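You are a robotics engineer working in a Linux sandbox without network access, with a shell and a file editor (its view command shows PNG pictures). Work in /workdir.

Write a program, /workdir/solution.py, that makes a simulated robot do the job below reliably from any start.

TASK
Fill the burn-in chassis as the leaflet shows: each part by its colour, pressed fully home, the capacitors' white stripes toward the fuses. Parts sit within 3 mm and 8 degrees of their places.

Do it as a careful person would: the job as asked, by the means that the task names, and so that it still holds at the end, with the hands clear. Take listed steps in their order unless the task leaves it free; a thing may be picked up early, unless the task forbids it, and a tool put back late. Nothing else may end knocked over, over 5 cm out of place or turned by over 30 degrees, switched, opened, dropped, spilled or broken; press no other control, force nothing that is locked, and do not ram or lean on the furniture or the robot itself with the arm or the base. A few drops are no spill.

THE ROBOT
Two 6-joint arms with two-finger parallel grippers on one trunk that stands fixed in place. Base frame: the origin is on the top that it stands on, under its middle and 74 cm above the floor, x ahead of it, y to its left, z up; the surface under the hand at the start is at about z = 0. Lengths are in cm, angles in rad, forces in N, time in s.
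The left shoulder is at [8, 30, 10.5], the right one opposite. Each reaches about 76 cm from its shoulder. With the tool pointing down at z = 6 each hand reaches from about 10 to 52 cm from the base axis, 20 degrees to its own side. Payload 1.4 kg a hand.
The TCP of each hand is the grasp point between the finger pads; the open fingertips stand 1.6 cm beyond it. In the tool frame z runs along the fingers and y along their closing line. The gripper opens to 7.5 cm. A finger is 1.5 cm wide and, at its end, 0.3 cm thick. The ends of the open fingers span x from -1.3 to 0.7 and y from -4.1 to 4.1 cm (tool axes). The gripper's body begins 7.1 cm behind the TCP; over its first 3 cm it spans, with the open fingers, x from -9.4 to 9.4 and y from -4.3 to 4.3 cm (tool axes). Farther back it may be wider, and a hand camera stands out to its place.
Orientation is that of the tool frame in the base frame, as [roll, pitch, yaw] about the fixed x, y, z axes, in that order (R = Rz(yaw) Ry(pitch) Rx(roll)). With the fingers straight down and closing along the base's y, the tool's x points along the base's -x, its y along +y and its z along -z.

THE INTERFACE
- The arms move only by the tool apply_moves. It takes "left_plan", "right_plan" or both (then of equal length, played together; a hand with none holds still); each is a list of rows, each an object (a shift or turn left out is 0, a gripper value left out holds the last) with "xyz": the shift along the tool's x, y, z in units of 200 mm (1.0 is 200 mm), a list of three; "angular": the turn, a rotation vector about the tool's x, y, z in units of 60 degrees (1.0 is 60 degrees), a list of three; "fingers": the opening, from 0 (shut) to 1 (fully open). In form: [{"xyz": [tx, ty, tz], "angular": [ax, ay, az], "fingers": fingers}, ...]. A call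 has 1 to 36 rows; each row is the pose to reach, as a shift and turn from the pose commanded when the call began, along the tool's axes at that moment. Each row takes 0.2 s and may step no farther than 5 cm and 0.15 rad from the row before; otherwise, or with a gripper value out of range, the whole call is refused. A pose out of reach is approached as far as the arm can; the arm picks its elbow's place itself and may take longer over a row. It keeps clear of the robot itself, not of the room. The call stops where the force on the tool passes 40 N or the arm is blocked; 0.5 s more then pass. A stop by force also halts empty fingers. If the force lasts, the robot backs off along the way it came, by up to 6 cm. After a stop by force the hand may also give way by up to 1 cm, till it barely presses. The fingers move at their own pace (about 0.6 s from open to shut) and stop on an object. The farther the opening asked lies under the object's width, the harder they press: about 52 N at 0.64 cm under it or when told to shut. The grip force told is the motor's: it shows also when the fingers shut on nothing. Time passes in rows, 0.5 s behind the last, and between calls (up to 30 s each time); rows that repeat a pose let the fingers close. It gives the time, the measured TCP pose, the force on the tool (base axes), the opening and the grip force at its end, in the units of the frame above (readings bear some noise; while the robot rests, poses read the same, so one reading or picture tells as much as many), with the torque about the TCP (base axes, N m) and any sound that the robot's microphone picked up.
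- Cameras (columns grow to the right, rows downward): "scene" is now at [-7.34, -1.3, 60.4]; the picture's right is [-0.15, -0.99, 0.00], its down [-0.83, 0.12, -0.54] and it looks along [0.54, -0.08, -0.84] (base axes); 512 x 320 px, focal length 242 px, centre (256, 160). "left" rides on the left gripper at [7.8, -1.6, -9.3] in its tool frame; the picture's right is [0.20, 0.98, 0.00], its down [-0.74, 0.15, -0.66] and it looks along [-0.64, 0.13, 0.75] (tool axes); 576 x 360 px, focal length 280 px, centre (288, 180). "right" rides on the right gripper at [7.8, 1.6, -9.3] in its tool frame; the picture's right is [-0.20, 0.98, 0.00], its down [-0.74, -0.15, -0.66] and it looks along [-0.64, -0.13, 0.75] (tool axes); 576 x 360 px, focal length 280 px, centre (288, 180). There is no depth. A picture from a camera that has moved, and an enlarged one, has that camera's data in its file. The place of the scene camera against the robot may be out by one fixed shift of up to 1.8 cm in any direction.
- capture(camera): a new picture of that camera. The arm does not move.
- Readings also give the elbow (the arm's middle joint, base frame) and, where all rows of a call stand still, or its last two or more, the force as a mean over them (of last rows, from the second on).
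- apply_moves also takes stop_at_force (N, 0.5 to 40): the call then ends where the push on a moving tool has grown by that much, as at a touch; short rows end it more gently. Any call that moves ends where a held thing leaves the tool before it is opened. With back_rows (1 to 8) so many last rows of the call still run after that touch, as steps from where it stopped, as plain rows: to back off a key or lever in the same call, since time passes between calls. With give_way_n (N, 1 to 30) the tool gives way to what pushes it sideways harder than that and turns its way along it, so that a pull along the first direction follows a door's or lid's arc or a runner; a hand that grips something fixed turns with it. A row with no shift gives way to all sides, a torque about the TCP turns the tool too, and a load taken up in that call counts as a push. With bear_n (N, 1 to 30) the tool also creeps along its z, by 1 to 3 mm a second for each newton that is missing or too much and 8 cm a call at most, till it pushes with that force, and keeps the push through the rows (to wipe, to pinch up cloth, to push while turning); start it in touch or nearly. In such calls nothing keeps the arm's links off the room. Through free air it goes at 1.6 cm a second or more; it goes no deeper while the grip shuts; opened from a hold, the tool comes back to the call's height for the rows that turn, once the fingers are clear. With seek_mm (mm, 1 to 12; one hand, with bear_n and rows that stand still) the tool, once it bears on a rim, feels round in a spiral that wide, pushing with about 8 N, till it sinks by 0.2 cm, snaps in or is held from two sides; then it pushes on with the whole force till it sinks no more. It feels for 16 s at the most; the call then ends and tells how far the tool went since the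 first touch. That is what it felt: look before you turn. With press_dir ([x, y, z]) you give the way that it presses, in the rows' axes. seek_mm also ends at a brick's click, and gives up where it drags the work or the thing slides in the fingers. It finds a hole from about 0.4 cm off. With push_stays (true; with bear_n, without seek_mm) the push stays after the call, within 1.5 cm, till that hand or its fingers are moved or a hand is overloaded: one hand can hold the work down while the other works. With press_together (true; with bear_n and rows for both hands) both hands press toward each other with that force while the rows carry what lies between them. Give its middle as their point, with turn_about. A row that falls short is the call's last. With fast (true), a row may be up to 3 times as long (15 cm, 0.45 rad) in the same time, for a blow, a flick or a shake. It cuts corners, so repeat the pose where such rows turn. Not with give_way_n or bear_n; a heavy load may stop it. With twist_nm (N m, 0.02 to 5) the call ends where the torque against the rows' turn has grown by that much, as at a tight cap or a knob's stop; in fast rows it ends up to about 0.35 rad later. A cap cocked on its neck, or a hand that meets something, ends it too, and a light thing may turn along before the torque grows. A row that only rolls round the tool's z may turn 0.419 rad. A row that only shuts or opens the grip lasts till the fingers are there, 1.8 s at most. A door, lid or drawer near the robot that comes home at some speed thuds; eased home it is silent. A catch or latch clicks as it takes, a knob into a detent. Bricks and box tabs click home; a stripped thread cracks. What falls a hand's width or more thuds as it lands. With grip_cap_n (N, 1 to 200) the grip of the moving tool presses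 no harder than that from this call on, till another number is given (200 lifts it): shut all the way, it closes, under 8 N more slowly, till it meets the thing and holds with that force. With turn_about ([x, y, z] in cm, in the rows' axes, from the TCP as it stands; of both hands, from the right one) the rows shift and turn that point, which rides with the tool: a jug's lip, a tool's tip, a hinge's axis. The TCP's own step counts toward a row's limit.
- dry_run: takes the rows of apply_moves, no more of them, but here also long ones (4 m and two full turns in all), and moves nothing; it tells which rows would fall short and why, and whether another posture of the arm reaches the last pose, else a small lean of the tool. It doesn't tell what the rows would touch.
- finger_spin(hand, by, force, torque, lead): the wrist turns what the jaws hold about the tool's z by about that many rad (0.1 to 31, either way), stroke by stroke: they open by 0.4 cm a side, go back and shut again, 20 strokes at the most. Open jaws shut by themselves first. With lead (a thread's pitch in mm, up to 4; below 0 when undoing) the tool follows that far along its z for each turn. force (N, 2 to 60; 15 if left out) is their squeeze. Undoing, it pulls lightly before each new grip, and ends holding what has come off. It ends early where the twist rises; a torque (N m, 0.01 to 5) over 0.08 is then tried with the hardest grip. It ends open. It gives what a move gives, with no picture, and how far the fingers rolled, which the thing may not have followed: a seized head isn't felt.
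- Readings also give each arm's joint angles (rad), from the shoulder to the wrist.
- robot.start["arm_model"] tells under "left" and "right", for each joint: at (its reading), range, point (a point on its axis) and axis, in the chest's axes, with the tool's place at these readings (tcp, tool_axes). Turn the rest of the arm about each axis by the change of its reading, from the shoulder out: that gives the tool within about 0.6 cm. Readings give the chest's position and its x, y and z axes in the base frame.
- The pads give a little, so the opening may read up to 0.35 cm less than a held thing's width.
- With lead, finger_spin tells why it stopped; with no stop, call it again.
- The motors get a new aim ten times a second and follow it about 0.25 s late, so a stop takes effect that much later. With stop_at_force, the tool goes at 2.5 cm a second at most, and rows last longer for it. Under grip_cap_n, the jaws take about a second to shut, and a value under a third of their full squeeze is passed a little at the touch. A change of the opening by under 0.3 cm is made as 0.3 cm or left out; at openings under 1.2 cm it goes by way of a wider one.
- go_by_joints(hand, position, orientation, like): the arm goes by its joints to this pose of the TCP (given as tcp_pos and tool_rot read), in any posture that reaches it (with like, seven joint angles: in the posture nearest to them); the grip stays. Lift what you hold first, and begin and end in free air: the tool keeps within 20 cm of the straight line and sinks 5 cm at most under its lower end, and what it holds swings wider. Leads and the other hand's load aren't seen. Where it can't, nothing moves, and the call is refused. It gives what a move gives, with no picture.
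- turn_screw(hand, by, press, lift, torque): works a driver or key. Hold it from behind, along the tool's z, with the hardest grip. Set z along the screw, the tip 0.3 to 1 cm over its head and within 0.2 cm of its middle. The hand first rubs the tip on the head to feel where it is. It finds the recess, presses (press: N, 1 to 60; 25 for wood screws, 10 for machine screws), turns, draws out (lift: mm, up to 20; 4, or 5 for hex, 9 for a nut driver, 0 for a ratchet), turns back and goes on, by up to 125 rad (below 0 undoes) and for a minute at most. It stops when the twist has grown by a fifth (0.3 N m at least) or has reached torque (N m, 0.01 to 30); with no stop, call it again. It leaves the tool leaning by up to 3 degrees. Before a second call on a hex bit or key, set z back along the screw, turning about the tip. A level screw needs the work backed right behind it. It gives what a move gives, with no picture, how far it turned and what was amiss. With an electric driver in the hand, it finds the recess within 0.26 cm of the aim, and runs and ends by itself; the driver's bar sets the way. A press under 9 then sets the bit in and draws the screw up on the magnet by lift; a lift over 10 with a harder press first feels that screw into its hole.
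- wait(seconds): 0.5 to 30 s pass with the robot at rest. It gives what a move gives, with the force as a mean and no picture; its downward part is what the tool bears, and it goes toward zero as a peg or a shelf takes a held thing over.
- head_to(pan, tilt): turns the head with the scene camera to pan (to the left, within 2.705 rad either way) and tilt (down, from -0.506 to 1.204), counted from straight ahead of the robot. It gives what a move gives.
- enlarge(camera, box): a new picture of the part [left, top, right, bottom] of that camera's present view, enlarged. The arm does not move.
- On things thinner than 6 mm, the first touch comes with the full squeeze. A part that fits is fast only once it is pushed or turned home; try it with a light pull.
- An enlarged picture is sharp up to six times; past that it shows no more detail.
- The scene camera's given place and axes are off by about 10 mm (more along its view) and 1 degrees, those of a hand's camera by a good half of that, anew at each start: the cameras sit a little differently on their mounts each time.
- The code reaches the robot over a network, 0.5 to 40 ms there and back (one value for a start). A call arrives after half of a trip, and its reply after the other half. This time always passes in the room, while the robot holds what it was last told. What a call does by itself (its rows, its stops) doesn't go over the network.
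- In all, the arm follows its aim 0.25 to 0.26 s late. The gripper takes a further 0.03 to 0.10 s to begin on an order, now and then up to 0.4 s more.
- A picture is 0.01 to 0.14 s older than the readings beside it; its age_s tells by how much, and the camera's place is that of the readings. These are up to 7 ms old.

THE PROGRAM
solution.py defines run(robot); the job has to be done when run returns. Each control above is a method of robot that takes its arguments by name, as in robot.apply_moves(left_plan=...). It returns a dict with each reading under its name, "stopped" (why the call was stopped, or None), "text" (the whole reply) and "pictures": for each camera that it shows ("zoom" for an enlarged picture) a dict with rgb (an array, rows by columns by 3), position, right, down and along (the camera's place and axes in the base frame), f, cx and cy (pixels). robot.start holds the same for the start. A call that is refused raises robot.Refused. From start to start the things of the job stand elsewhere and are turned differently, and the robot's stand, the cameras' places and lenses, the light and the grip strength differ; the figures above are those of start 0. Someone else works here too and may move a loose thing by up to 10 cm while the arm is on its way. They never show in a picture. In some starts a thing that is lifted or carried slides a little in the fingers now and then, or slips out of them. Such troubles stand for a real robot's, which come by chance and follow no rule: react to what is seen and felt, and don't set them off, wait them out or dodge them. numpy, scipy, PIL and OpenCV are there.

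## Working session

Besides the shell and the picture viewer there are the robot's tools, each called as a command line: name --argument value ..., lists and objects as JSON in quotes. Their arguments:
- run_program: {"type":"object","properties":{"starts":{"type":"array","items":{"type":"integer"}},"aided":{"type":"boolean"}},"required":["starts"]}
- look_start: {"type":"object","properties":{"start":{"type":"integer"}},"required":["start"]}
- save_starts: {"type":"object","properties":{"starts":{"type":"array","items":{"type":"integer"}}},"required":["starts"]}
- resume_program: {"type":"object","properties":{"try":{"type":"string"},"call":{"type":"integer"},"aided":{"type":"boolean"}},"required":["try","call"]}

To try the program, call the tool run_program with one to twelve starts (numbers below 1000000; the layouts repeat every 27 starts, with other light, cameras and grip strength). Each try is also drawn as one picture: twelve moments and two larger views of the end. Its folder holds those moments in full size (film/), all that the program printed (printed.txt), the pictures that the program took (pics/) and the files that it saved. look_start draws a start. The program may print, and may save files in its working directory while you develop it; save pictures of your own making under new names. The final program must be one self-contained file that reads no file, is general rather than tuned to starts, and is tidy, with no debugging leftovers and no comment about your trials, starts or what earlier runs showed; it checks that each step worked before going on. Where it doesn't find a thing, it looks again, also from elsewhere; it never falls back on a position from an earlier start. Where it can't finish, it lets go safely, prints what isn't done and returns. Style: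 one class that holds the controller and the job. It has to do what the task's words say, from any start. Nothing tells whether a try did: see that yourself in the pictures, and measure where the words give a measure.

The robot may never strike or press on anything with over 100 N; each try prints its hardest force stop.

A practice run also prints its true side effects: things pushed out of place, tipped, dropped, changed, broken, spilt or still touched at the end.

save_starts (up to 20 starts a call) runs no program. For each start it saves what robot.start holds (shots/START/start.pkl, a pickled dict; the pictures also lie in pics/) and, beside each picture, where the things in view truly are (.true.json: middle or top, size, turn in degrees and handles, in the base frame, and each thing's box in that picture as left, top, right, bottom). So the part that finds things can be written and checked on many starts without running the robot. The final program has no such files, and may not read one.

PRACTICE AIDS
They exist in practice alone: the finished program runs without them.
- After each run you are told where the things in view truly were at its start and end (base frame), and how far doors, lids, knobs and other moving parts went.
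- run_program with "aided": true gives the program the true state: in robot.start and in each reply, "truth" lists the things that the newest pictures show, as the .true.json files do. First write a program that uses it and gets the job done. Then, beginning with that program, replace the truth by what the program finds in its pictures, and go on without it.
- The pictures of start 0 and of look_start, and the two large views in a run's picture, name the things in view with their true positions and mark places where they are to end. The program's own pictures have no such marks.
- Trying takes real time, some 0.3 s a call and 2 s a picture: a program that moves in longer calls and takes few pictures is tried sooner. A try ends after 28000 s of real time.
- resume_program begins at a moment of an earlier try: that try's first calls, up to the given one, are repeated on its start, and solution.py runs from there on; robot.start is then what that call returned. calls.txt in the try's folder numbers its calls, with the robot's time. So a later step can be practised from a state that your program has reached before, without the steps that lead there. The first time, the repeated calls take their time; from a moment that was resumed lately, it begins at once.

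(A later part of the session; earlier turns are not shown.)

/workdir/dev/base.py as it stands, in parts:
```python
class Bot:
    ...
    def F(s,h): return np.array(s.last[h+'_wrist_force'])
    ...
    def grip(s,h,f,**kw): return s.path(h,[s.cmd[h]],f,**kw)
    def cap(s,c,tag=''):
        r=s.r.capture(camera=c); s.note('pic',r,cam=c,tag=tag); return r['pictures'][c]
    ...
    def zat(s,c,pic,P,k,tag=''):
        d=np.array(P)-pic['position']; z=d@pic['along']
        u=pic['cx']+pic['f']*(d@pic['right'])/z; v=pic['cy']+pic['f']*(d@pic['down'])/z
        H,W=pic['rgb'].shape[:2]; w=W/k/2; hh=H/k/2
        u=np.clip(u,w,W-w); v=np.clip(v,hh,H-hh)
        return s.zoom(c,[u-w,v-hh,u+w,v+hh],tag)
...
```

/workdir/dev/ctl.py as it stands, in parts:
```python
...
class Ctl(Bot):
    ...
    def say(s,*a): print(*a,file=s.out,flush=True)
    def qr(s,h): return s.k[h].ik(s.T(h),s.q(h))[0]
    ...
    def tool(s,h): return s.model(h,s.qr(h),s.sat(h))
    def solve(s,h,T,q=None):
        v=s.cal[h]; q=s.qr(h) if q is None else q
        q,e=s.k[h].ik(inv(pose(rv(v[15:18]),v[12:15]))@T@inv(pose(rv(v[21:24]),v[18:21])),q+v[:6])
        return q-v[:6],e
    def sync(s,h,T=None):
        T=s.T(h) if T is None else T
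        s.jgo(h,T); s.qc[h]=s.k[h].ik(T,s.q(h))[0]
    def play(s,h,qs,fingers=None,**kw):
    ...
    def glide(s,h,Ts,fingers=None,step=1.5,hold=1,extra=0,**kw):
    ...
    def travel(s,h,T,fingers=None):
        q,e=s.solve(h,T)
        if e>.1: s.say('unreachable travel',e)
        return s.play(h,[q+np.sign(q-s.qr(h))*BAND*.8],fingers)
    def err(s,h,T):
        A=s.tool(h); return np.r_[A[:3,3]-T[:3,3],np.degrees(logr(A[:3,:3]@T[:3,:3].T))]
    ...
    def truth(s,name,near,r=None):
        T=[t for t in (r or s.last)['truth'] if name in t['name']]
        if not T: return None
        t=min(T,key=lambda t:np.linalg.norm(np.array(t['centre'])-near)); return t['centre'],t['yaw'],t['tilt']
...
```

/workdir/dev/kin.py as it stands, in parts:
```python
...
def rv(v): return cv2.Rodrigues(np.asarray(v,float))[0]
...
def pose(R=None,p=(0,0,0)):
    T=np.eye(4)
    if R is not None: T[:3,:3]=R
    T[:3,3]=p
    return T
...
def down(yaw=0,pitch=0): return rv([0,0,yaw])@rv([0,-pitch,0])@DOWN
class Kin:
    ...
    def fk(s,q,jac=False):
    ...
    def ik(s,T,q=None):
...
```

```bash
cd /workdir/dev; cat kin.py base.py vis1.py ctl.py mk.sh
```

```text
import numpy as np, time, pickle, json
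import cv2
from scipy.spatial.transform import Rotation as Rot
from scipy.optimize import least_squares
J=[0,1,3,4,5,6]
def rv(v): return cv2.Rodrigues(np.asarray(v,float))[0]
def logr(R): return Rot.from_matrix(R).as_rotvec()
def pose(R=None,p=(0,0,0)):
    T=np.eye(4)
    if R is not None: T[:3,:3]=R
    T[:3,3]=p
    return T
def inv(T): return pose(T[:3,:3].T,-T[:3,:3].T@T[:3,3])
def ortho(M):
    u,_,vt=np.linalg.svd(M); return u@vt
DOWN=np.diag([-1.,1,-1])
def down(yaw=0,pitch=0): return rv([0,0,yaw])@rv([0,-pitch,0])@DOWN
class Kin:
    def __init__(s,start,hand):
        m=start['arm_model'][hand]
        c=np.array([0,0,10.5])
        s.q0=np.array(m['at'])[J]; s.rng=np.array(m['range'])[J]
        s.pt=np.array(m['point'])[J]+c
        a=np.array(m['axis'])[J]; s.ax=a/np.linalg.norm(a,axis=1)[:,None]
        s.T0=pose(ortho(np.array(m['tool_axes']).T),np.array(m['tcp'])+c)
    def fk(s,q,jac=False):
        R=np.eye(3);p=np.zeros(3);A=[];P=[]
        for i in range(6):
            A.append(R@s.ax[i]);P.append(R@s.pt[i]+p)
            R=R@rv(s.ax[i]*(q[i]-s.q0[i])); p=P[-1]-R@s.pt[i]
        T=pose(R,p)@s.T0
        if not jac: return T
        A=np.array(A);P=np.array(P)
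        return T,np.vstack([np.cross(A,T[:3,3]-P).T,A.T]),P
    def ik(s,T,q=None):
        q=np.array(s.q0 if q is None else q,float)
        W=np.array([1,1,1,20,20,20.])
        for it in range(60):
            F,Jm,_=s.fk(q,True)
            e=np.r_[T[:3,3]-F[:3,3],logr(T[:3,:3]@F[:3,:3].T)]*W
            if e@e<1e-6: break
            Jm=Jm*W[:,None]
            d=np.linalg.solve(Jm.T@Jm+np.eye(6)*0.3,Jm.T@e)
            d*=min(1,0.4/np.abs(d).max())
            q=np.clip(q+d,s.rng[:,0],s.rng[:,1])
        return q,np.linalg.norm(e)
class Bot:
    def __init__(s,robot):
        s.r=robot; s.last=robot.start; s.log=[]
        st=robot.start if 'arm_model' in robot.start else pickle.load(open('/workdir/shots/0/start.pkl','rb'))
        s.k={h:Kin(st,h) for h in('left','right')}
        s.cmd={h:s.T(h) for h in s.k}
    def T(s,h): return pose(Rot.from_euler('xyz',s.last[h+'_tool_rot']).as_matrix(),s.last[h+'_tcp_pos'])
    def q(s,h): return np.array(s.last[h+'_joint angles'])[J]
    def F(s,h): return np.array(s.last[h+'_wrist_force'])
    def note(s,kind,r,**kw):
        s.log.append(dict(kind=kind,r=r,state={k:v for k,v in s.last.items() if k not in('pictures','text','truth')},cmd={h:s.cmd[h].copy() for h in s.cmd},**kw))
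    def jgo(s,h,T,like=None):
        kw={} if like is None else dict(like=list(like))
        r=s.r.go_by_joints(hand=h,position=[float(x) for x in T[:3,3]],orientation=[float(x) for x in Rot.from_matrix(T[:3,:3]).as_euler('xyz')],**kw)
        s.last=r; s.cmd[h]=T.copy(); s.note('jgo',r,h=h); return r
    def path(s,h,Ts,fingers=None,**kw):
        Ci=inv(s.cmd[h]); rows=[]
        for i,T in enumerate(Ts):
            D=Ci@T; row=dict(xyz=(D[:3,3]/20).tolist(),angular=(logr(D[:3,:3])/(np.pi/3)).tolist())
            if fingers is not None: row['fingers']=float(fingers)
            rows.append(row)
        r=s.r.apply_moves(**{h+'_plan':rows},**kw)
        s.last=r; s.cmd[h]=Ts[-1].copy()
        if r['stopped']: print('STOP',r['stopped']); s.cmd[h]=s.T(h)
        s.note('move',r,h=h,kw=kw); return r
    def go(s,h,T,fingers=None,step=3.,hold=1,**kw):
        C=s.cmd[h]; w=logr(C[:3,:3].T@T[:3,:3]); d=T[:3,3]-C[:3,3]
        n=max(1,int(np.ceil(max(np.linalg.norm(d)/step,np.linalg.norm(w)/.13))))
        Ts=[pose(C[:3,:3]@rv(w*i/n),C[:3,3]+d*i/n) for i in range(1,n+1)]+[T]*hold
        for i in range(0,len(Ts),36):
            r=s.path(h,Ts[i:i+36],fingers,**kw)
            if r['stopped']: break
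        return r
    def grip(s,h,f,**kw): return s.path(h,[s.cmd[h]],f,**kw)
    def cap(s,c,tag=''):
        r=s.r.capture(camera=c); s.note('pic',r,cam=c,tag=tag); return r['pictures'][c]
    def zoom(s,c,box,tag=''):
        r=s.r.enlarge(camera=c,box=[float(b) for b in box]); s.note('pic',r,cam=c,tag=tag); return r['pictures']['zoom']
    def head(s,pan,tilt):
        s.last=s.r.head_to(pan=pan,tilt=tilt)
    def zat(s,c,pic,P,k,tag=''):
        d=np.array(P)-pic['position']; z=d@pic['along']
        u=pic['cx']+pic['f']*(d@pic['right'])/z; v=pic['cy']+pic['f']*(d@pic['down'])/z
        H,W=pic['rgb'].shape[:2]; w=W/k/2; hh=H/k/2
        u=np.clip(u,w,W-w); v=np.clip(v,hh,H-hh)
        return s.zoom(c,[u-w,v-hh,u+w,v+hh],tag)
    def show(s,h,tag=''):
        T=s.T(h); C=s.cmd[h]
        print(tag,h,'t',s.last['time_s'],'p',T[:3,3].round(2),'dp',(T[:3,3]-C[:3,3]).round(2),'dr',np.degrees(logr(T[:3,:3]@C[:3,:3].T)).round(1),'F',s.F(h),'w',s.last[h+'_width'],s.last[h+'_grasp_force'])
    def save(s): pickle.dump(s.log,open('log.pkl','wb'))
def run(robot):
    b=Bot(robot)
    try: job(b)
    finally: b.save()
def camT(p): return pose(ortho(np.array([p['right'],p['down'],p['along']]).T),p['position'])
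def proj(p,C,P):
    c=(np.asarray(P)-C[:3,3])@C[:3,:3]
    return np.stack([p['cx']-.5+p['f']*c[...,0]/c[...,2],p['cy']-.5+p['f']*c[...,1]/c[...,2]],-1)
def back(p,C,uv,z):
    uv=np.asarray(uv,float); d=np.stack([(uv[...,0]+.5-p['cx'])/p['f'],(uv[...,1]+.5-p['cy'])/p['f'],np.ones(uv.shape[:-1])],-1)@C[:3,:3].T
    return C[:3,3]+d*((z-C[2,3])/d[...,2])[...,None]
def rect(p,C,c,z,hx,hy,s):
    X,Y=np.meshgrid(c[0]+hx-np.arange(int(2*hx*s))/s,c[1]+hy-np.arange(int(2*hy*s))/s,indexing='ij')
    uv=proj(p,C,np.stack([X,Y,X*0+z],-1)).astype(np.float32)
    return cv2.remap(p['rgb'],uv[...,0],uv[...,1],cv2.INTER_CUBIC)
def pics(run):
    L=pickle.load(open(f'/workdir/runs/{run}/log.pkl','rb')); out=[]
    for e in L:
        if e['kind']=='pic':
            p=dict(list(e['r']['pictures'].values())[0]); p.update(cam=e['cam'],tag=e['tag'],state=e['state'],cmd=e['cmd'],truth=e['r'].get('truth')); out.append(p)
    return out
def holes(p):
    g=p['rgb'].min(2).astype(np.float32)
    k=cv2.getStructuringElement(cv2.MORPH_ELLIPSE,(21,21))
    bg=cv2.morphologyEx(cv2.GaussianBlur(g,(0,0),.7),cv2.MORPH_CLOSE,k)
    m=((g<bg*.6)&(bg>90)).astype(np.uint8)
    n,lab,st,cen=cv2.connectedComponentsWithStats(m)
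    out=[]
    for i in range(1,n):
        x,y,w,h,a=st[i]
        if a<4 or a>900 or x<4 or y<4 or x+w>g.shape[1]-4 or y+h>g.shape[0]-4: continue
        sl=np.s_[y-4:y+h+4,x-4:x+w+4]
        mm=(lab[sl]==i).astype(np.uint8); d1=cv2.dilate(mm,np.ones((3,3))); d2=cv2.dilate(mm,np.ones((5,5)))
        ring=(d2>0)&(d1==0)
        c=p['rgb'][sl][ring].astype(float); 
        if np.percentile(c.min(1),15)<.72*np.median(c.max(1)): continue
        wht=np.median(g[sl][ring]); blk=np.percentile(g[sl][mm>0],30)
        wgt=np.clip((wht*.9-g[sl])/(wht*.9-blk),0,1)*d1
        yy,xx=np.mgrid[sl]
        out.append(((wgt*xx).sum()/wgt.sum(),(wgt*yy).sum()/wgt.sum(),wgt.sum()))
    return np.array(out).reshape(-1,3)
def hole_model():
    H=[]
    for y in (10.8,5.4,0,-5.4):
        H+=[(5.4+.5,y),(5.4-.5,y),(-5.2,y+.8),(-5.2,y-.8)]
    for y in (8.1,2.7,-2.7): H+=[(.75,y),(-.75,y),(0,y+.8),(0,y-.8)]
    for x in (5.4,0): H+=[(x,-10.8+.95),(x,-10.8-.95)]
    return np.array([(x,y,4.2) for x,y in H])
def upd(C,v): return pose(rv(v[3:])@C[:3,:3],C[:3,3]+v[:3])
def pnp(p,org,C=None,H=None):
    H=(hole_model() if H is None else H)+[org[0],org[1],0]; C=camT(p) if C is None else C
    h=holes(p); X=back(p,C,h[:,:2],4.2)[:,:2]
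    best=(-1,)
    for a in np.radians(np.arange(-8,9,1.)):
      for sc in (.9,.95,1,1.05,1.1):
        c0=np.array(org[:2]); Y=(X-c0)@rv([0,0,a])[:2,:2].T*sc+c0
        D=(H[None,:,:2]-Y[:,None]).reshape(-1,2); D=D[np.linalg.norm(D,axis=1)<3.5]
        s=(np.linalg.norm(D[:,None]-D[None],axis=2)<.3).sum(1)
        if s.max()>best[0]: best=(s.max(),Y+D[s.argmax()])
    d=np.linalg.norm(best[1][:,None]-H[None,:,:2],axis=2); j=d.argmin(1); i=np.where(d.min(1)<.35)[0]; j=j[i]
    for it in range(3):
        r=least_squares(lambda v:(proj(p,upd(C,v),H[j])-h[i,:2]).ravel(),np.zeros(6),loss='cauchy',f_scale=[2,.5,.3][it])
        C=upd(C,r.x); d=np.linalg.norm(h[:,None,:2]-proj(p,C,H)[None],axis=2); i=np.where(d.min(1)<[3,1.5,1][it])[0]; j=d.argmin(1)[i]
    return C,h[i,:2],j,np.sqrt((d.min(1)[i]**2).mean())
BAND=np.array([7,22,17,16,11,15])*1e-3
PLAY=np.array([3.7,1.4,.6,1.8,2.,4.])*1e-3
np.set_printoptions(suppress=True,linewidth=200,precision=2)
class Ctl(Bot):
    def __init__(s,robot):
        super().__init__(robot)
        s.out=open('out.txt','w')
        s.qc={h:s.qr(h) for h in s.k}; s.cal={h:np.zeros(24) for h in s.k}; s.obs={h:[] for h in s.k}; s.M={}; s.M0={}
        s.org=[t for t in robot.start['truth'] if 'chassis' in t['name']][0]['centre'][:2] if 'arm_model' in robot.start else None
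    def say(s,*a): print(*a,file=s.out,flush=True)
    def qr(s,h): return s.k[h].ik(s.T(h),s.q(h))[0]
    def sat(s,h): return np.clip((s.qc[h]-s.qr(h))/BAND,-1,1)
    def model(s,h,q,sat=0,v=None):
        v=s.cal[h] if v is None else v
        return pose(rv(v[15:18]),v[12:15])@s.k[h].fk(q+v[:6]-(PLAY+v[6:12])*sat)@pose(rv(v[21:24]),v[18:21])
    def tool(s,h): return s.model(h,s.qr(h),s.sat(h))
    def solve(s,h,T,q=None):
        v=s.cal[h]; q=s.qr(h) if q is None else q
        q,e=s.k[h].ik(inv(pose(rv(v[15:18]),v[12:15]))@T@inv(pose(rv(v[21:24]),v[18:21])),q+v[:6])
        return q-v[:6],e
    def sync(s,h,T=None):
        T=s.T(h) if T is None else T
        s.jgo(h,T); s.qc[h]=s.k[h].ik(T,s.q(h))[0]
    def play(s,h,qs,fingers=None,**kw):
        k=s.k[h]; qs=[np.clip(q,k.rng[:,0]+.003,k.rng[:,1]-.003) for q in qs]; rows=[]; a=s.qc[h]
        for q in qs:
            n=1
            while True:
                Ts=[k.fk(a+(q-a)*i/n) for i in range(n+1)]
                if all(np.linalg.norm(A[:3,3]-B[:3,3])<4.7 and np.linalg.norm(logr(A[:3,:3].T@B[:3,:3]))<.143 for A,B in zip(Ts,Ts[1:])): break
                n+=1
            rows+=Ts[1:]; a=q
        for i in range(0,len(rows),36):
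            r=s.path(h,rows[i:i+36],fingers,**kw)
            if r['stopped']: s.say('STOP',r['stopped']); s.qc[h]=s.qr(h); return r
        s.qc[h]=a; return r
    def glide(s,h,Ts,fingers=None,step=1.5,hold=1,extra=0,**kw):
        Ts=Ts if isinstance(Ts,list) else [Ts]
        A=s.tool(h); q=s.qr(h); qs=[q]
        for B in Ts:
            w=logr(A[:3,:3].T@B[:3,:3]); d=B[:3,3]-A[:3,3]; n=max(1,int(np.ceil(max(np.linalg.norm(d)/step,np.linalg.norm(w)/.1))))
            for i in range(1,n+1):
                q,e=s.solve(h,pose(A[:3,:3]@rv(w*i/n),A[:3,3]+d*i/n),q); qs.append(q)
            A=B
        if e>.1: s.say('unreachable',e)
        qs=np.array(qs); rows=[]; pos=qs[0].copy(); lead=np.zeros(6)
        for q in qs[1:]:
            mv=np.abs(q-pos)>.002; lead=np.where(mv,np.sign(q-pos)*(BAND+PLAY),lead); pos=np.where(mv,q,pos); rows.append(q+lead+extra)
        return s.play(h,rows+[rows[-1]]*hold,fingers,**kw)
    def travel(s,h,T,fingers=None):
        q,e=s.solve(h,T)
        if e>.1: s.say('unreachable travel',e)
        return s.play(h,[q+np.sign(q-s.qr(h))*BAND*.8],fingers)
    def err(s,h,T):
        A=s.tool(h); return np.r_[A[:3,3]-T[:3,3],np.degrees(logr(A[:3,:3]@T[:3,:3].T))]
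    def fingers(s,h):
        L=[]; M=None; Z=[]
        for f in(1,0):
            s.grip(h,f); s.last=s.r.wait(seconds=.5)
            if M is None: p=s.cap(h); M=inv(s.T(h))@camT(p); aim=(s.T(h)@[.7,0,1.2,1])[:3]
            z=s.zat(h,p,aim,2.2); Z.append((z,s.last[h+'_width'],cv2.GaussianBlur(z['rgb'][...,0].astype(np.float32),(0,0),.8)))
        for i,(z,w,g) in enumerate(Z):
            a=proj(z,M,[[0,-1,1.6],[0,1,1.6]]); d=a[1]-a[0]; up=np.array([d[1],-d[0]])/np.linalg.norm(d)
            thr=(np.percentile(g,3)+np.median(g[:100]))/2
            yx=np.argwhere((g<thr)&(Z[1-i][2]>g*1.5))[:,::-1]
            for X in([[.7,-w/2-.16,1.6],[.7,w/2+.16,1.6]] if i==0 else [[.7,0,1.6]]):
                c=yx[np.linalg.norm(yx-proj(z,M,X),axis=1)<80]; t=c@up; L.append((z,X,c[t>t.max()-3].mean(0)+up*1.5))
        r=least_squares(lambda v:np.r_[np.concatenate([proj(z,upd(M,v),X)-a for z,X,a in L]),v[:3]/.6,v[3:]/.01],np.zeros(6))
        s.M[h]=upd(M,r.x); s.say('mount',h,r.x,r.fun[:6]); s.grip(h,1)
    def observe(s,h):
        p=s.cap(h,'cal'); C0=s.tool(h)@s.M[h]
        try: C,uv,j,rms=pnp(p,s.org,C0)
        except Exception as e: s.say('pnp fail'); return None
        if len(j)<10 or rms>.3: s.say('pnp poor',len(j),rms); return None
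        B=C@inv(s.M[h]); s.say('obs',len(j),s.err(h,B)); s.obs[h].append((s.qr(h),s.sat(h),B))
        sig=np.r_[[.03]*6,[.0015]*6,[.4]*3,[.015]*3,[.15]*3,[.01]*3]
        def f(u):
            o=[]
            for q,sat,B in s.obs[h]:
                A=s.model(h,q,sat,u*sig); o.append(np.r_[A[:3,3]-B[:3,3],logr(A[:3,:3]@B[:3,:3].T)*15]/.04)
            return np.r_[np.concatenate(o),u]
        s.cal[h]=least_squares(f,s.cal[h]/sig,max_nfev=4).x*sig
        return B
    def lean(s,h,P,yaw,tilt):
        az=np.arctan2(P[1]-(30 if h=='left' else -30),P[0]-6)
        return pose(rv(np.array([np.sin(az),-np.cos(az),0])*tilt)@down(yaw),P)
    def calibrate(s,h):
        sg=1 if h=='right' else -1; x,y=s.org
        s.sync(h,pose(down(1.*sg,0),[13,-16*sg,7])); s.fingers(h)
        s.travel(h,s.lean(h,[20,-16*sg,12],.6*sg,.1))
        for dx,dy,z,yaw,tilt in[(-9,-4,12,.5,.1),(-4,-2,9,-.4,.25),(-7,-2,12,.2,.4),(-4,-12,10,1.,.05),(-1,-12,10,1.9,.2),(-7,-7,9,.6,0)]:
            s.travel(h,s.lean(h,[x+dx,y+dy*sg,z],yaw*sg,tilt)); s.last=s.r.wait(seconds=.5); s.observe(h)
        s.say('cal',s.cal[h])
    def truth(s,name,near,r=None):
        T=[t for t in (r or s.last)['truth'] if name in t['name']]
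        if not T: return None
        t=min(T,key=lambda t:np.linalg.norm(np.array(t['centre'])-near)); return t['centre'],t['yaw'],t['tilt']
def run(robot):
    b=Ctl(robot)
    try: job(b)
    finally: b.save()
#!/bin/bash
cd /workdir; cat dev/kin.py dev/base.py dev/vis1.py dev/ctl.py "$@" > solution.py; python3 -m py_compile solution.py
```

View /workdir/start0/pics/000_scene.png

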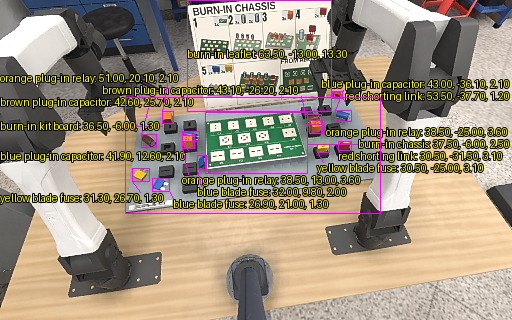

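```bash
cd /workdir/dev; cat e5.py e6.py; cat mont.py; ls ../runs/011_start0 ../runs/011_start0/* | head -60; cat ../runs/011_start0/out.txt; python3 -c "
import json
d=json.load(open('/workdir/shots/0/pics/000_scene.true.json'))
for t in (d if isinstance(d,list) else d['things']): print(t)
" 2>&1 | cut -c1-250 | head -50
```

```text
def job(b):
    b.sync('left',pose(down(.6,.1),[30,45,13]))
    b.calibrate('right')
    b.travel('right',pose(down(.6,.1),[32,-36,12]))
    b.calibrate('left')
    b.travel('left',pose(down(-.4,.1),[30,27,12]))
    b.head(-.12,.95); sc=b.cap('scene')
    for h,name,c,pd,yaw,off,w in(('right','blue plug',[43,-36.1,2.1],-123,57,1.4,4.2),('left','yellow',[31.3,26.7,1.3],-33,-33,1.0,4.8)):
        b.travel(h,pose(down(np.radians(yaw)),np.array(c)+[0,0,5]),w/7.5); b.cap(h); c2,y2,_=b.truth(name,np.array(c),b.log[-1]['r']); b.say(c2,y2)
        if np.linalg.norm(np.array(c2)-c)>1: c=c2; pd=y2+90; yaw=pd-180
        d=np.array([np.cos(np.radians(pd)),np.sin(np.radians(pd)),0]); P=np.array(c)-d*off; P[2]=2.55
        G=pose(down(np.radians(yaw)),P)
        b.travel(h,pose(None,[0,0,4])@G,w/7.5); b.cap(h,'pre')
        b.glide(h,G); b.say('at',b.err(h,G),b.F(h)); b.glide(h,G); b.say('at',b.err(h,G),b.F(h)); b.cap(h,'at')
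        b.grip(h,0,grip_cap_n=15); b.last=b.r.wait(seconds=1); b.say('grip',b.last[h+'_width'],b.last[h+'_grasp_force'],b.truth(name,P))
        b.glide(h,pose(None,[0,0,4])@G); p=b.cap(h,'up'); b.say('up',b.err(h,G),b.truth(name,P,b.log[-1]['r']))
        b.zat('scene',sc,P+[0,0,4],6)
    pickle.dump({k:getattr(b,k) for k in('qc','cal','obs','M','org','cmd')},open('state.pkl','wb'))
    for h,name in(('right','blue plug'),('left','yellow')):
        P=b.tool(h)[:3,3]
        for n in(5,2,1):
            b.grip(h,0,grip_cap_n=n); b.last=b.r.wait(seconds=2); b.cap(h); b.say(n,b.last[h+'_width'],b.last[h+'_grasp_force'],b.truth(name,P,b.log[-1]['r']))
def job(b):
    b.__dict__.update(pickle.load(open('/workdir/runs/010_start0/state.pkl','rb')))
    b.last=b.r.wait(seconds=.5); sc=b.cap('scene')
    # hand, name, wall point, normal (out of wall), side (+1: pins to +x tool), pivot in tool, length, half thickness
    for h,name,W,n,side,piv,L,th in(('right','blue plug',[38.6,-33.4,1.8],[0,-1,0],1,[-.2,0,.5],3.6,1.25),('left','yellow',[29.05,19.5,1.7],[-1,0,0],-1,[-.1,0,1.2],2.8,.45)):
        W=np.array(W); n=np.array(n,float); up=np.array([0,0,1.])
        if h=='left': W=np.array([38.6,21.4,1.7]); n=np.array([0,1.,0])
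        yaw=np.arctan2(n[1],n[0]) if side>0 else np.arctan2(-n[1],-n[0])
        def at(theta,tilt,push):
            R=down(yaw,tilt*side); P=W+(n*np.cos(theta)+up*np.sin(theta))*L-n*push
            return pose(R,P-R@piv)
        t0=.55
        b.glide(h,pose(None,[0,0,4])@b.tool(h))
        b.travel(h,pose(None,[0,0,5])@at(t0,t0,-.8)); b.glide(h,at(t0,t0,-.6)); b.grip(h,0,grip_cap_n=3)
        b.cap(h); b.say(h,b.err(h,at(t0,t0,-.6)),b.truth(name,W,b.log[-1]['r']),b.F(h),b.last[h+'_grasp_force']); b.zat('scene',sc,W+up*2,6)
        for a,c in((t0,t0+.15),(t0+.15,.95),(.95,1.2),(1.2,1.35)):
            Ts=[at(t,t0*(1.35-t)/(1.35-t0),.25) for t in np.linspace(a,c,4)]
            b.glide(h,Ts); b.cap(h); b.say(round(np.degrees(c)),b.err(h,Ts[-1]),b.truth(name,W,b.log[-1]['r']),b.F(h),b.last[h+'_width'],b.last[h+'_grasp_force'])
        b.zat('scene',sc,W+up*2,6)
        b.grip(h,0,grip_cap_n=40)
        b.glide(h,pose(None,n*.7+up*3)@b.tool(h)); b.cap(h); b.say('end',b.truth(name,W,b.log[-1]['r']),b.tool(h)[:3,3],b.last[h+'_width'])
import sys,cv2,numpy as np,glob
def mont(fs,cols,w,out='/tmp/a.png',labels=None):
    ims=[]
    for i,f in enumerate(fs):
        im=cv2.imread(f) if isinstance(f,str) else f
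        im=cv2.resize(im,(w,w*5//8),interpolation=cv2.INTER_AREA if im.shape[1]>w else cv2.INTER_CUBIC)
        t=labels[i] if labels else (f.split('/')[-1][:-4] if isinstance(f,str) else str(i))
        cv2.putText(im,t,(3,14),0,.45,(0,0,0),3); cv2.putText(im,t,(3,14),0,.45,(0,255,255),1)
        ims.append(im)
    while len(ims)%cols: ims.append(ims[0]*0)
    cv2.imwrite(out,np.vstack([np.hstack(ims[i:i+cols]) for i in range(0,len(ims),cols)]))
if __name__=='__main__':
    d=sys.argv[1]; cols=int(sys.argv[2]); w=int(sys.argv[3])
    fs=[f for f in sorted(glob.glob(d+'/pics/*.png')) if not f.split('/')[-1].startswith('000')]
    if len(sys.argv)>4: fs=eval('fs['+sys.argv[4]+']') if ':' in sys.argv[4] else [fs[int(i)] for i in sys.argv[4].split(',')]
    mont(fs,cols,w)
../runs/011_start0/calls.txt
../runs/011_start0/film.png
../runs/011_start0/log.pkl
../runs/011_start0/out.txt
../runs/011_start0/printed.txt
../runs/011_start0/solution.py

../runs/011_start0:
calls.txt
film
film.png
log.pkl
out.txt
pics
printed.txt
solution.py

../runs/011_start0/film:
00_0s.png
01_11s.png
02_21s.png
03_28s.png
04_40s.png
05_53s.png
06_63s.png
07_74s.png
08_82s.png
09_87s.png
10_98s.png
11_108s.png

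../runs/011_start0/pics:
099_zoom.json
099_zoom.png
101_scene.json
101_scene.png
107_right.json
107_right.png
108_zoom.json
108_zoom.png
110_right.json
110_right.png
113_right.json
113_right.png
115_right.json
115_right.png
117_right.json
117_right.png
118_zoom.json
118_zoom.png
122_right.json
122_right.png
128_left.json
128_left.png
129_zoom.json
129_zoom.png
131_left.json
131_left.png
133_left.json
133_left.png
right [-0.61 -0.35 -0.18 -0.99  1.4   0.08] ([37.8, -35.6, 3.1], 21.0, 75) [-2.1 -1.2  3. ] 6.4
40 [-0.49 -1.    0.12 -2.29  1.03 -0.16] ([37.8, -35.4, 3.5], 33.0, 63) [ 1.2 -0.1 -2.5] 2.44 6.6
54 [-0.47 -1.21  0.13 -2.49  0.97 -0.28] ([37.8, -35.2, 3.8], 40.0, 55) [ 0.6 -1.3 -3.3] 2.44 6.3
69 [-0.43 -1.91 -0.25 -3.99  1.15 -0.36] ([37.9, -35.2, 3.9], 41.0, 53) [-5.7 -1.6 -0.6] 2.44 6.8
77 [-0.44 -2.13 -0.15 -4.53  1.04 -0.38] ([37.9, -35.1, 4.0], 43.0, 49) [-5.4 -1.2  0.6] 2.44 6.3
end ([37.8, -35.8, 7.1], 43.0, 49) [ 38.04 -36.64   8.77] 2.36
left [-0.17  0.06  0.88  0.66  0.57 -0.48] ([38.4, 23.7, 3.5], 178.0, 54) [ 0.6 -0.8  9.7] 6.6
40 [-0.1   0.6   0.02  1.24  0.6   0.1 ] ([38.5, 22.9, 2.9], 178.0, 60) [ 5.2 -3.3  0.3] 3.05 7.2
54 [-0.11  0.72 -0.02  1.6   0.66  0.31] ([38.4, 22.8, 3.2], 180.0, 54) [ 6.7 -2.5  0.2] 3.07 5.0
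69 [-0.09  0.92  0.11  2.09  0.3   0.33] ([38.4, 22.6, 3.4], 180.0, 46) [ 6.3 -2.2  0.2] 3.07 4.9
77 [-0.1   1.16  0.15  2.49 -0.05  0.28] ([38.4, 22.6, 3.4], 180.0, 43) [ 6.6 -2.1  0.6] 3.07 5.1
end ([38.4, 23.3, 6.5], 180.0, 43) [38.54 23.91  8.84] 2.99
{'name': 'blue plug-in capacitor', 'centre': [41.9, 12.6, 2.1], 'size': [2.5, 2.5, 4.8], 'yaw': 155.0, 'tilt': 90, 'foot_top_z': [0.3, 3.8], 'box': [182, 131, 199, 141]}
{'name': 'brown plug-in capacitor', 'centre': [42.6, 25.7, 2.1], 'size': [2.5, 2.5, 4.8], 'yaw': 135.0, 'tilt': 90, 'foot_top_z': [0.6, 3.5], 'box': [141, 134, 156, 147]}
{'name': 'brown plug-in capacitor', 'centre': [43.1, -26.2, 2.1], 'size': [2.5, 2.5, 4.8], 'yaw': 7.0, 'tilt': 90, 'foot_top_z': [0.7, 3.4], 'box': [305, 114, 321, 124]}
{'name': 'blue plug-in capacitor', 'centre': [43.0, -36.1, 2.1], 'size': [2.5, 2.5, 4.8], 'yaw': 147.0, 'tilt': 90, 'foot_top_z': [0.4, 3.7], 'box': [335, 110, 351, 121]}
{'name': 'orange plug-in relay', 'centre': [38.5, 13.0, 3.6], 'size': [2.8, 2.6, 4.1], 'yaw': -90.0, 'tilt': 0, 'foot_top_z': [1.5, 5.6], 'box': [182, 135, 194, 148]}
{'name': 'orange plug-in relay', 'centre': [51.0, 20.1, 2.1], 'size': [2.8, 2.6, 4.1], 'yaw': -89.0, 'tilt': 90, 'foot_top_z': [0.8, 3.4], 'box': [162, 111, 173, 123]}
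{'name': 'orange plug-in relay', 'centre': [38.5, -25.0, 3.6], 'size': [2.8, 2.6, 4.1], 'yaw': -90.0, 'tilt': 0, 'foot_top_z': [1.5, 5.6], 'box': [309, 120, 322, 133]}
{'name': 'red shorting link', 'centre': [53.5, -37.7, 1.2], 'size': [3.1, 1.2, 4.2], 'yaw': 73.0, 'tilt': 109, 'foot_top_z': [0.0, 2.5], 'box': [332, 91, 342, 98]}
{'name': 'red shorting link', 'centre': [30.5, -31.5, 3.1], 'size': [3.1, 1.2, 4.2], 'yaw': -90.0, 'tilt': 0, 'foot_top_z': [1.0, 5.2], 'box': [338, 141, 351, 150]}
{'name': 'yellow blade fuse', 'centre': [30.5, -25.0, 3.1], 'size': [3.1, 1.1, 3.4], 'yaw': -90.0, 'tilt': 0, 'foot_top_z': [1.4, 4.8], 'box': [317, 144, 329, 152]}
{'name': 'blue blade fuse', 'centre': [32.0, 9.8, 2.0], 'size': [3.1, 1.1, 3.4], 'yaw': -179.0, 'tilt': 47, 'foot_top_z': [0.4, 3.5], 'box': [197, 155, 206, 169]}
{'name': 'yellow blade fuse', 'centre': [31.3, 26.7, 1.3], 'size': [3.1, 1.1, 3.4], 'yaw': -123.0, 'tilt': 87, 'foot_top_z': [0.6, 1.9], 'box': [132, 168, 149, 181]}
{'name': 'blue blade fuse', 'centre': [26.9, 21.0, 1.3], 'size': [3.1, 1.1, 3.4], 'yaw': 152.0, 'tilt': 87, 'foot_top_z': [0.6, 1.9], 'box': [152, 178, 169, 191]}
{'name': 'burn-in chassis', 'centre': [37.5, -6.0, 2.5], 'size': [28.4, 17.4, 3.4], 'yaw': -90.0, 'tilt': 0, 'foot_top_z': [0.8, 4.2], 'box': [205, 112, 307, 173]}
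{'name': 'burn-in kit board', 'centre': [36.5, -6.0, 1.3], 'size': [72.0, 32.0, 2.6], 'yaw': -90.0, 'tilt': 0, 'foot_top_z': [0.0, 2.6], 'box': [125, 97, 380, 213]}
{'name': 'burn-in leaflet', 'centre': [63.5, -13.0, 13.3], 'size': [42.0, 19.3, 26.5], 'yaw': -90.0, 'tilt': 0, 'foot_top_z': [0.0, 26.5], 'box': [187, 0, 331, 111]}
```

```bash
cd /workdir; cat > /tmp/k.py <<'E'
exec(open('dev/kin.py').read())
np.set_printoptions(suppress=True,linewidth=200,precision=3)
st=pickle.load(open('shots/0/start.pkl','rb'))
for h in('left','right'):
  k=Kin(st,h); X=[];Y=[]
  for run in('010_start0','011_start0','009_start0'):
    for e in pickle.load(open(f'runs/{run}/log.pkl','rb')):
        if e['kind']!='move' or e['h']!=h: continue
        s=e['state']; q=np.array(s[h+'_joint angles'])[J]
        T=pose(Rot.from_euler('xyz',s[h+'_tool_rot']).as_matrix(),s[h+'_tcp_pos']); q=k.ik(T,q)[0]
        qc=k.ik(e['cmd'][h],q)[0]; _,Jm,_=k.fk(q,True)
        tau=Jm[:3].T@np.array(s[h+'_wrist_force'])/100+Jm[3:].T@np.array(s[h+'_ft_torque'])
        X.append(qc-q);Y.append(tau)
  X=np.array(X);Y=np.array(Y)
  for j in range(6):
    A=np.c_[X[:,j],np.ones(len(X))]; c=np.linalg.lstsq(A,Y[:,j],rcond=None)[0]
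    print(h,j,c,(A@c-Y[:,j]).std(),X[:,j].min().round(3),X[:,j].max().round(3))
print(k.pt,k.ax,k.T0,k.rng,k.q0)
E
python3 /tmp/k.py; python3 dev/mont.py runs/006_start0 3 512 0:12; ls runs/006_start0/pics/*.png | wc -l
```

```text
left 0 [-37.35    0.003] 0.2597174697500361 -0.009 0.008
left 1 [-25.467  -0.408] 1.1302603287125055 -0.033 0.035
left 2 [-94.486  -0.16 ] 0.9193206932607456 -0.025 0.04
left 3 [11.588 -0.134] 1.0219662822254445 -0.124 0.029
left 4 [-7.223  0.009] 0.1728451468709952 -0.051 0.06
left 5 [-2.158 -0.021] 0.1569816679678652 -0.04 0.045
right 0 [-38.766  -0.099] 0.2776600653617335 -0.013 0.012
right 1 [-35.509   0.014] 1.3082119217004393 -0.023 0.057
right 2 [-95.962  -0.196] 0.8876004381595541 -0.024 0.046
right 3 [19.151  0.272] 0.9962745718617952 -0.066 0.028
right 4 [-6.86  -0.001] 0.1532579383339969 -0.092 0.02
right 5 [-1.818  0.014] 0.16651823022708803 -0.046 0.042
[[  6.   -30.     6.41]
 [  8.   -29.98  10.5 ]
 [ 19.55 -29.87  34.24]
 [ 44.7  -29.63  36.12]
 [ 48.5  -29.6   28.65]
 [ 44.48 -29.6   25.2 ]] [[ 0.     0.     1.   ]
 [-0.009  1.     0.   ]
 [-0.009  1.     0.   ]
 [-0.009  1.     0.   ]
 [-1.    -0.009  0.02 ]
 [-0.02   0.009 -1.   ]] [[ -1.      0.003  -0.02   39.81 ]
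 [  0.003   1.      0.009 -29.47 ]
 [  0.02    0.009  -1.     12.19 ]
 [  0.      0.      0.      1.   ]] [[-2.583  3.019]
 [-1.536  2.059]
 [ 0.035  3.054]
 [-1.536  1.536]
 [ 0.035  3.107]
 [-2.059  2.059]] [0.009 0.453 1.284 1.426 1.562 0.012]
35
```

View /tmp/a.png

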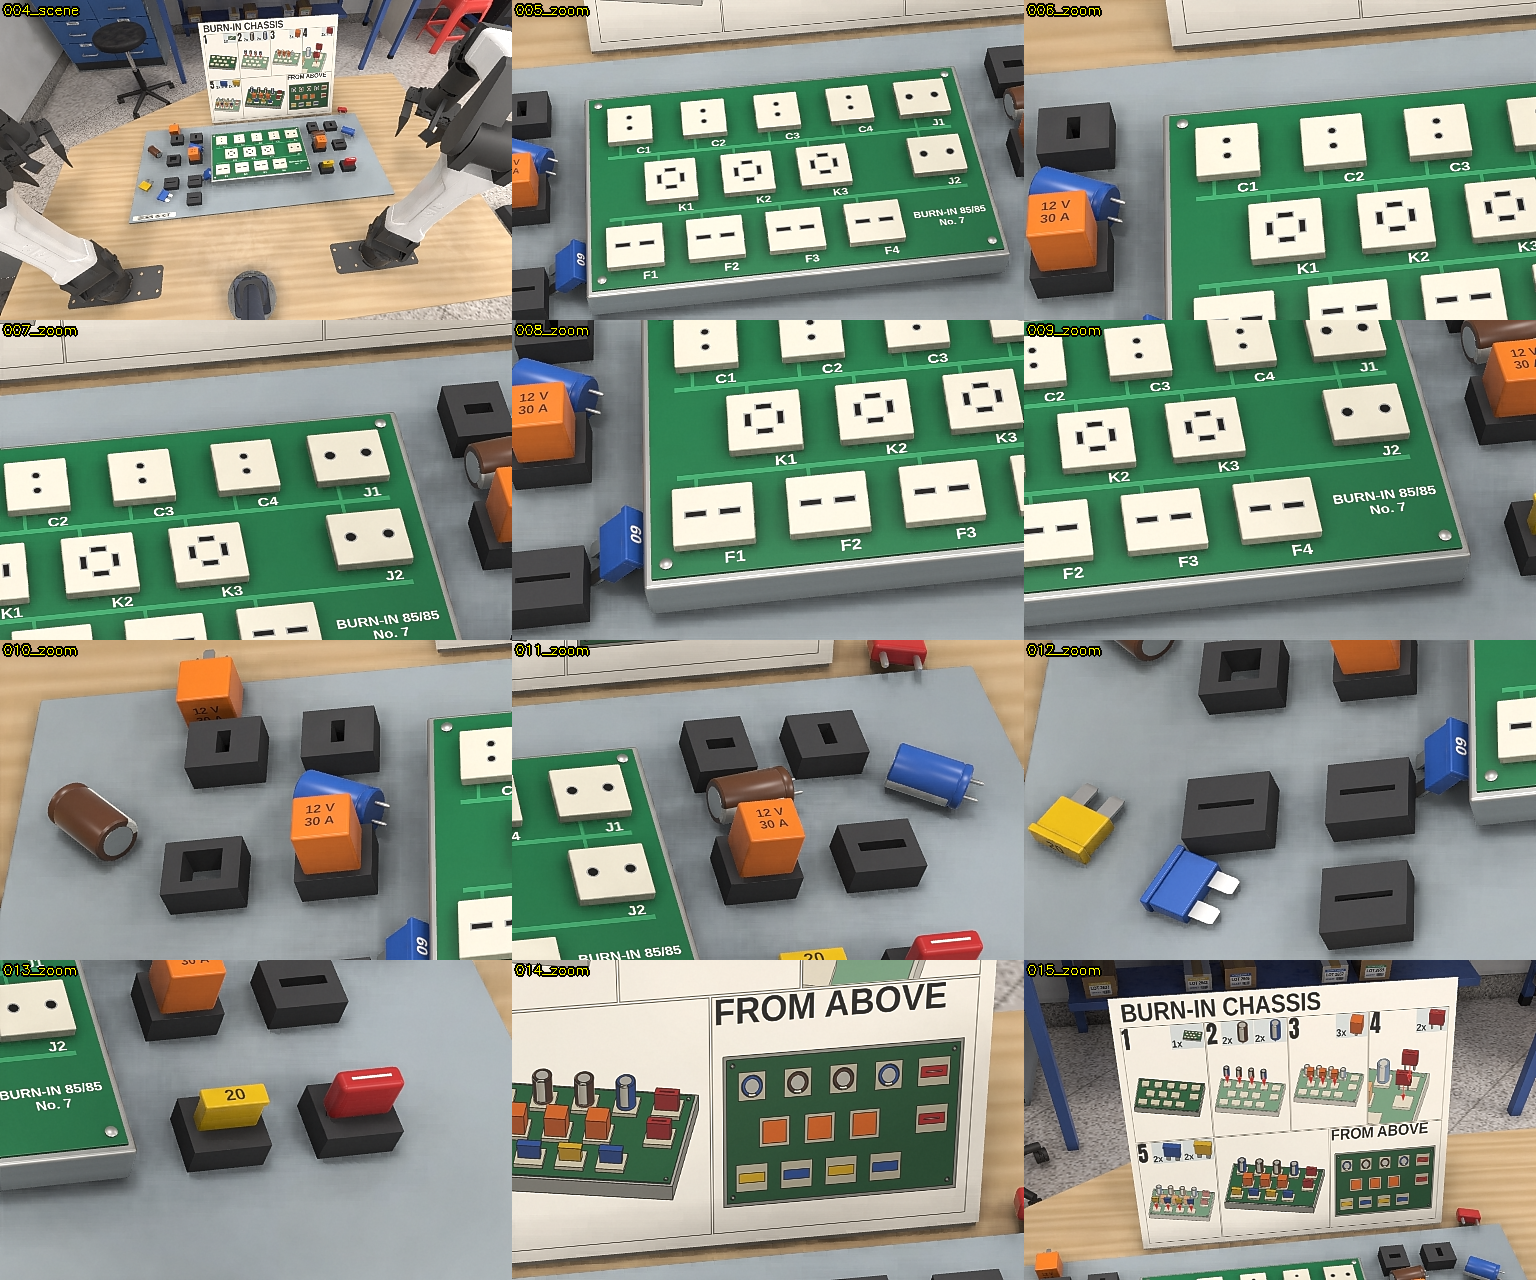

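```bash
cd /workdir; cut -c1-110 runs/010_start0/calls.txt | sed -n '1,4p;55,72p'; cat runs/010_start0/out.txt | cut -c1-200; python3 - <<'E'
import pickle
L=pickle.load(open('runs/011_start0/log.pkl','rb'))
for e in L:
    if e['kind']=='move': print(e['r']['text']); break
E
```

```text
1 1.1 s go_by_joints
2 2.5 s go_by_joints
3 3.2 s apply_moves
4 4.2 s wait
55 50.0 s capture
56 52.6 s apply_moves
57 53.6 s wait
58 53.6 s capture
59 55.6 s apply_moves
60 56.6 s head_to
61 56.6 s capture
62 57.8 s apply_moves
63 57.8 s capture
64 58.5 s apply_moves
65 58.5 s capture
66 59.8 s apply_moves
67 60.7 s apply_moves
68 60.8 s capture
69 62.9 s apply_moves
70 64.4 s wait
71 65.7 s apply_moves
72 65.7 s capture
mount right [-0.02  0.01 -0.02  0.   -0.    0.  ] [-0.09 -0.06 -0.08 -0.06  0.17  0.12]
obs 22 [ 0.04 -0.34 -0.06 -1.68  0.51 -0.03]
obs 26 [-0.01  0.19 -0.06  0.28  0.1  -0.19]
obs 25 [ 0.04  0.    0.03  0.17  0.08 -0.23]
obs 16 [-0.09 -0.11  0.01 -0.57 -0.02 -0.04]
obs 19 [ 0.06  0.03 -0.   -0.   -0.09 -0.  ]
obs 18 [-0.04 -0.06  0.04 -0.08  0.2   0.13]
cal [-0.01  0.01 -0.01 -0.01 -0.03 -0.01 -0.   -0.   -0.    0.    0.   -0.   -0.01 -0.13 -0.34 -0.   -0.02 -0.   -0.09  0.   -0.06  0.   -0.01 -0.  ]
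mount left [-0.68 -0.25  0.81  0.   -0.   -0.  ] [ 0.15  0.15  0.03 -0.01 -0.21 -0.15]
obs 23 [-0.68 -1.18  0.19 -2.75 -2.41 -2.55]
obs 29 [ 0.04  0.07  0.03 -0.07 -0.57  0.23]
obs 26 [ 0.18 -0.1   0.1   0.1  -0.3   0.49]
obs 22 [ 0.01  0.23 -0.02  0.17 -0.17  0.11]
obs 20 [-0.11  0.05 -0.03  0.35 -0.16  0.21]
obs 22 [ 0.01  0.02  0.01  0.01  0.07 -0.13]
cal [-0.03  0.    0.02  0.04 -0.02  0.03 -0.    0.   -0.    0.    0.   -0.    0.83  0.36 -0.15  0.01 -0.01 -0.02 -0.07  0.02 -0.16 -0.01 -0.   -0.  ]
[43.0, -36.1, 2.1] 147.0
at [-0.64  0.03  0.07 -0.14  1.24 -0.86] [0.6 1.3 6.4]
at [-0.61 -0.01  0.09 -0.11  1.33 -0.23] [-4.2 -1.5  0.4]
grip 2.41 14.0 ([43.0, -36.1, 2.1], 147.0, 90)
up [-0.07  0.02  3.98 -0.32 -0.11 -0.33] ([42.6, -36.2, 6.0], 145.0, 91)
[31.3, 26.7, 1.3] -123.0
at [-0.63  0.13  0.02  0.32  1.86  0.12] [1.8 1.7 6.2]
at [-0.13  0.37  0.02  0.22  0.17  0.13] [ 5.  -0.8  0.3]
grip 3.02 13.7 ([31.4, 26.7, 1.3], -125.0, 87)
up [-0.09 -0.22  4.1  -0.17 -0.33  0.04] ([31.2, 26.3, 5.3], -125.0, 87)
5 2.44 6.4 ([42.6, -36.3, 6.2], 144.0, 91)
2 2.44 5.1 ([42.6, -36.3, 6.3], 144.0, 91)
1 2.45 4.8 ([42.5, -36.4, 6.4], 144.0, 91)
5 3.05 7.0 ([31.3, 26.2, 5.5], -125.0, 87)
2 3.06 5.5 ([31.3, 26.2, 5.5], -125.0, 87)
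1 3.06 5.1 ([31.3, 26.2, 5.6], -125.0, 87)
time_s: 77.2
left_tcp_pos: [30.36, 26.67, 6.72]
left_tool_rot: [3.117, 0.049, 2.524]
left_wrist_force: [0.5, 1.3, -3.1]
left_ft_torque: [0.04, -0.04, -0.05]
left_width: 3.02
left_grasp_force: 12.9
left_joint angles: [0.208, 0.028, 0.0, 2.021, 1.037, 1.573, -0.408]
left_elbow: [8.7, 29.4, 36.89]
right_tcp_pos: [43.36, -34.88, 10.68]
right_tool_rot: [3.138, -0.056, -2.15]
right_wrist_force: [0.6, -0.9, -3.0]
right_ft_torque: [-0.03, -0.08, 0.01]
right_width: 2.41
right_grasp_force: 13.5
right_joint angles: [-0.01, 0.531, 0.0, 1.234, 1.41, 1.616, -1.002]
right_elbow: [21.39, -30.19, 33.3]
right joints allow a turn about the tool's z of: [3.142, -1.047]
chest position: [-0.02, 0.01, 10.49]
chest axes: [[1.0, 0.0, 0.0], [0.0, 1.0, 0.0], [0.0, 0.0, 1.0]]
head pan, tilt: [-0.119, 0.951]
```

```bash
cd /workdir; cat > dev/e7.py <<'E'
def job(b):
    st=pickle.load(open('/workdir/runs/010_start0/state.pkl','rb')); b.__dict__.update({k:st[k] for k in('cal','obs','M','org')})
    h='right'; b.last=b.r.wait(seconds=.5); b.sync(h); sc=b.cap('scene')
    def tr(name,P):
        b.cap(h); c,y,t=b.truth(name,np.array(P),b.log[-1]['r']); return np.array(c),y,t
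    for name,P,tcp,w,S,zc in(('relay',[38.5,-25,3.6],5.5,4.2,[37.4,-8.7],6.25),('link',[30.5,-31.5,3.1],5.3,4.6,[37.4,-16.8],6.3),('yellow',[30.5,-25,3.1],5.0,4.6,[32.2,-6],5.9)):
        G=pose(down(0),[P[0],P[1],tcp])
        b.travel(h,pose(None,[0,0,5])@G,w/7.5); c,y,t=tr(name,P); b.say(name,c,y,t)
        if np.linalg.norm(c-P)>.5: continue
        b.glide(h,G); b.say('at',b.err(h,G)); b.grip(h,0,grip_cap_n=50); b.last=b.r.wait(seconds=1)
        b.glide(h,pose(None,[0,0,6])@G); c,y,t=tr(name,P); A=b.tool(h); b.say('up',c,y,t,A[:3,3],b.last[h+'_width'])
        off=c-A[:3,3]; goal=np.r_[S,zc+.4]; G=pose(rv([0,0,np.radians(-90-y)])@A[:3,:3],goal-off)
        b.travel(h,pose(None,[0,0,4])@G)
        for i in range(5):
            b.glide(h,G); c,y,t=tr(name,goal); b.say('hover',c-goal,y,t,b.err(h,G))
            if np.abs(c-goal)[:2].max()<.05 and abs(y+90)<2: break
            A=b.tool(h); G=pose(rv([0,0,np.radians(-90-y)])@A[:3,:3],A[:3,3]+goal-c); b.glide(h,pose(None,[0,0,1.5])@G)
        b.zat('scene',sc,goal,6)
        for d in(.5,.8,1.1,1.5,2,2.5,3,3.5,4,5):
            q,_=b.solve(h,pose(None,[0,0,-d])@G); q0,_=b.solve(h,G)
            if d==.5: lead=b.qc[h]-q0
            r=b.play(h,[q+lead]*2); c,y,t=tr(name,goal)
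            b.say(d,c-goal,y,t,b.err(h,G),b.F(h),(b.qc[h]-b.qr(h))*1000,r.get('sound'),r['stopped'])
            if r['stopped'] or b.F(h)[2]>32: break
        b.say(r['text'][-300:])
        b.zat('scene',sc,goal,6)
        b.sync(h); b.grip(h,w/7.5); b.glide(h,pose(None,[0,0,6])@b.tool(h)); b.say('end',tr(name,goal)); b.zat('scene',sc,goal,6)
E
dev/mk.sh dev/e7.py
```

```text
(no output)
```

resume_program --try "010_start0" --call 61 --aided true

```text
start 0: the program ran to its end; ended at 136 s after 127 calls; force stops 0; side effects: none; picture: runs/012_start0/film.png
truly, at the start (base frame, cm): blue plug-in capacitor middle [41.9, 12.6, 2.1], turned 155.0 degrees; brown plug-in capacitor middle [42.6, 25.7, 2.1], turned 135.0 degrees; brown plug-in capacitor middle [43.1, -26.2, 2.1], turned 7.0 degrees; blue plug-in capacitor middle [43.0, -36.1, 2.1], turned 147.0 degrees; orange plug-in relay middle [38.5, 13.0, 3.6], turned -90.0 degrees; orange plug-in relay middle [51.0, 20.1, 2.1], turned -89.0 degrees; orange plug-in relay middle [38.5, -25.0, 3.6], turned -90.0 degrees; red shorting link middle [53.5, -37.7, 1.2], turned 73.0 degrees; red shorting link middle [30.5, -31.5, 3.1], turned -90.0 degrees; yellow blade fuse middle [30.5, -25.0, 3.1], turned -90.0 degrees; blue blade fuse middle [32.0, 9.8, 2.0], turned -179.0 degrees; yellow blade fuse middle [31.3, 26.7, 1.3], turned -123.0 degrees; blue blade fuse middle [26.9, 21.0, 1.3], turned 152.0 degrees; burn-in chassis middle [37.5, -6.0, 2.5], turned -90.0 degrees; burn-in kit board middle [36.5, -6.0, 1.3], turned -90.0 degrees; burn-in leaflet middle [63.5, -13.0, 13.3], turned -90.0 degrees
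truly, at the end (base frame, cm): blue plug-in capacitor middle [41.9, 12.6, 2.0], turned 155.0 degrees; brown plug-in capacitor middle [42.6, 25.7, 2.1], turned 135.0 degrees; brown plug-in capacitor middle [43.1, -26.2, 2.1], turned 7.0 degrees; blue plug-in capacitor middle [43.0, -36.1, 2.1], turned 147.0 degrees; orange plug-in relay middle [38.5, 13.0, 3.6], turned -90.0 degrees; orange plug-in relay middle [51.0, 20.1, 2.1], turned -89.0 degrees; orange plug-in relay middle [37.2, -8.8, 5.7], turned -90.0 degrees; red shorting link middle [53.5, -37.7, 1.2], turned 74.0 degrees; red shorting link middle [37.3, -16.8, 4.9], turned -90.0 degrees; yellow blade fuse middle [25.7, -6.0, 1.3], turned -93.0 degrees; blue blade fuse middle [32.0, 9.8, 2.0], turned -180.0 degrees; yellow blade fuse middle [31.3, 26.7, 1.3], turned -123.0 degrees; blue blade fuse middle [26.9, 21.0, 1.3], turned 152.0 degrees; burn-in chassis middle [37.5, -6.0, 2.5], turned -90.0 degrees; burn-in kit board middle [36.5, -6.0, 1.3], turned -90.0 degrees; burn-in leaflet middle [63.5, -13.0, 13.3], turned -90.0 degrees
```

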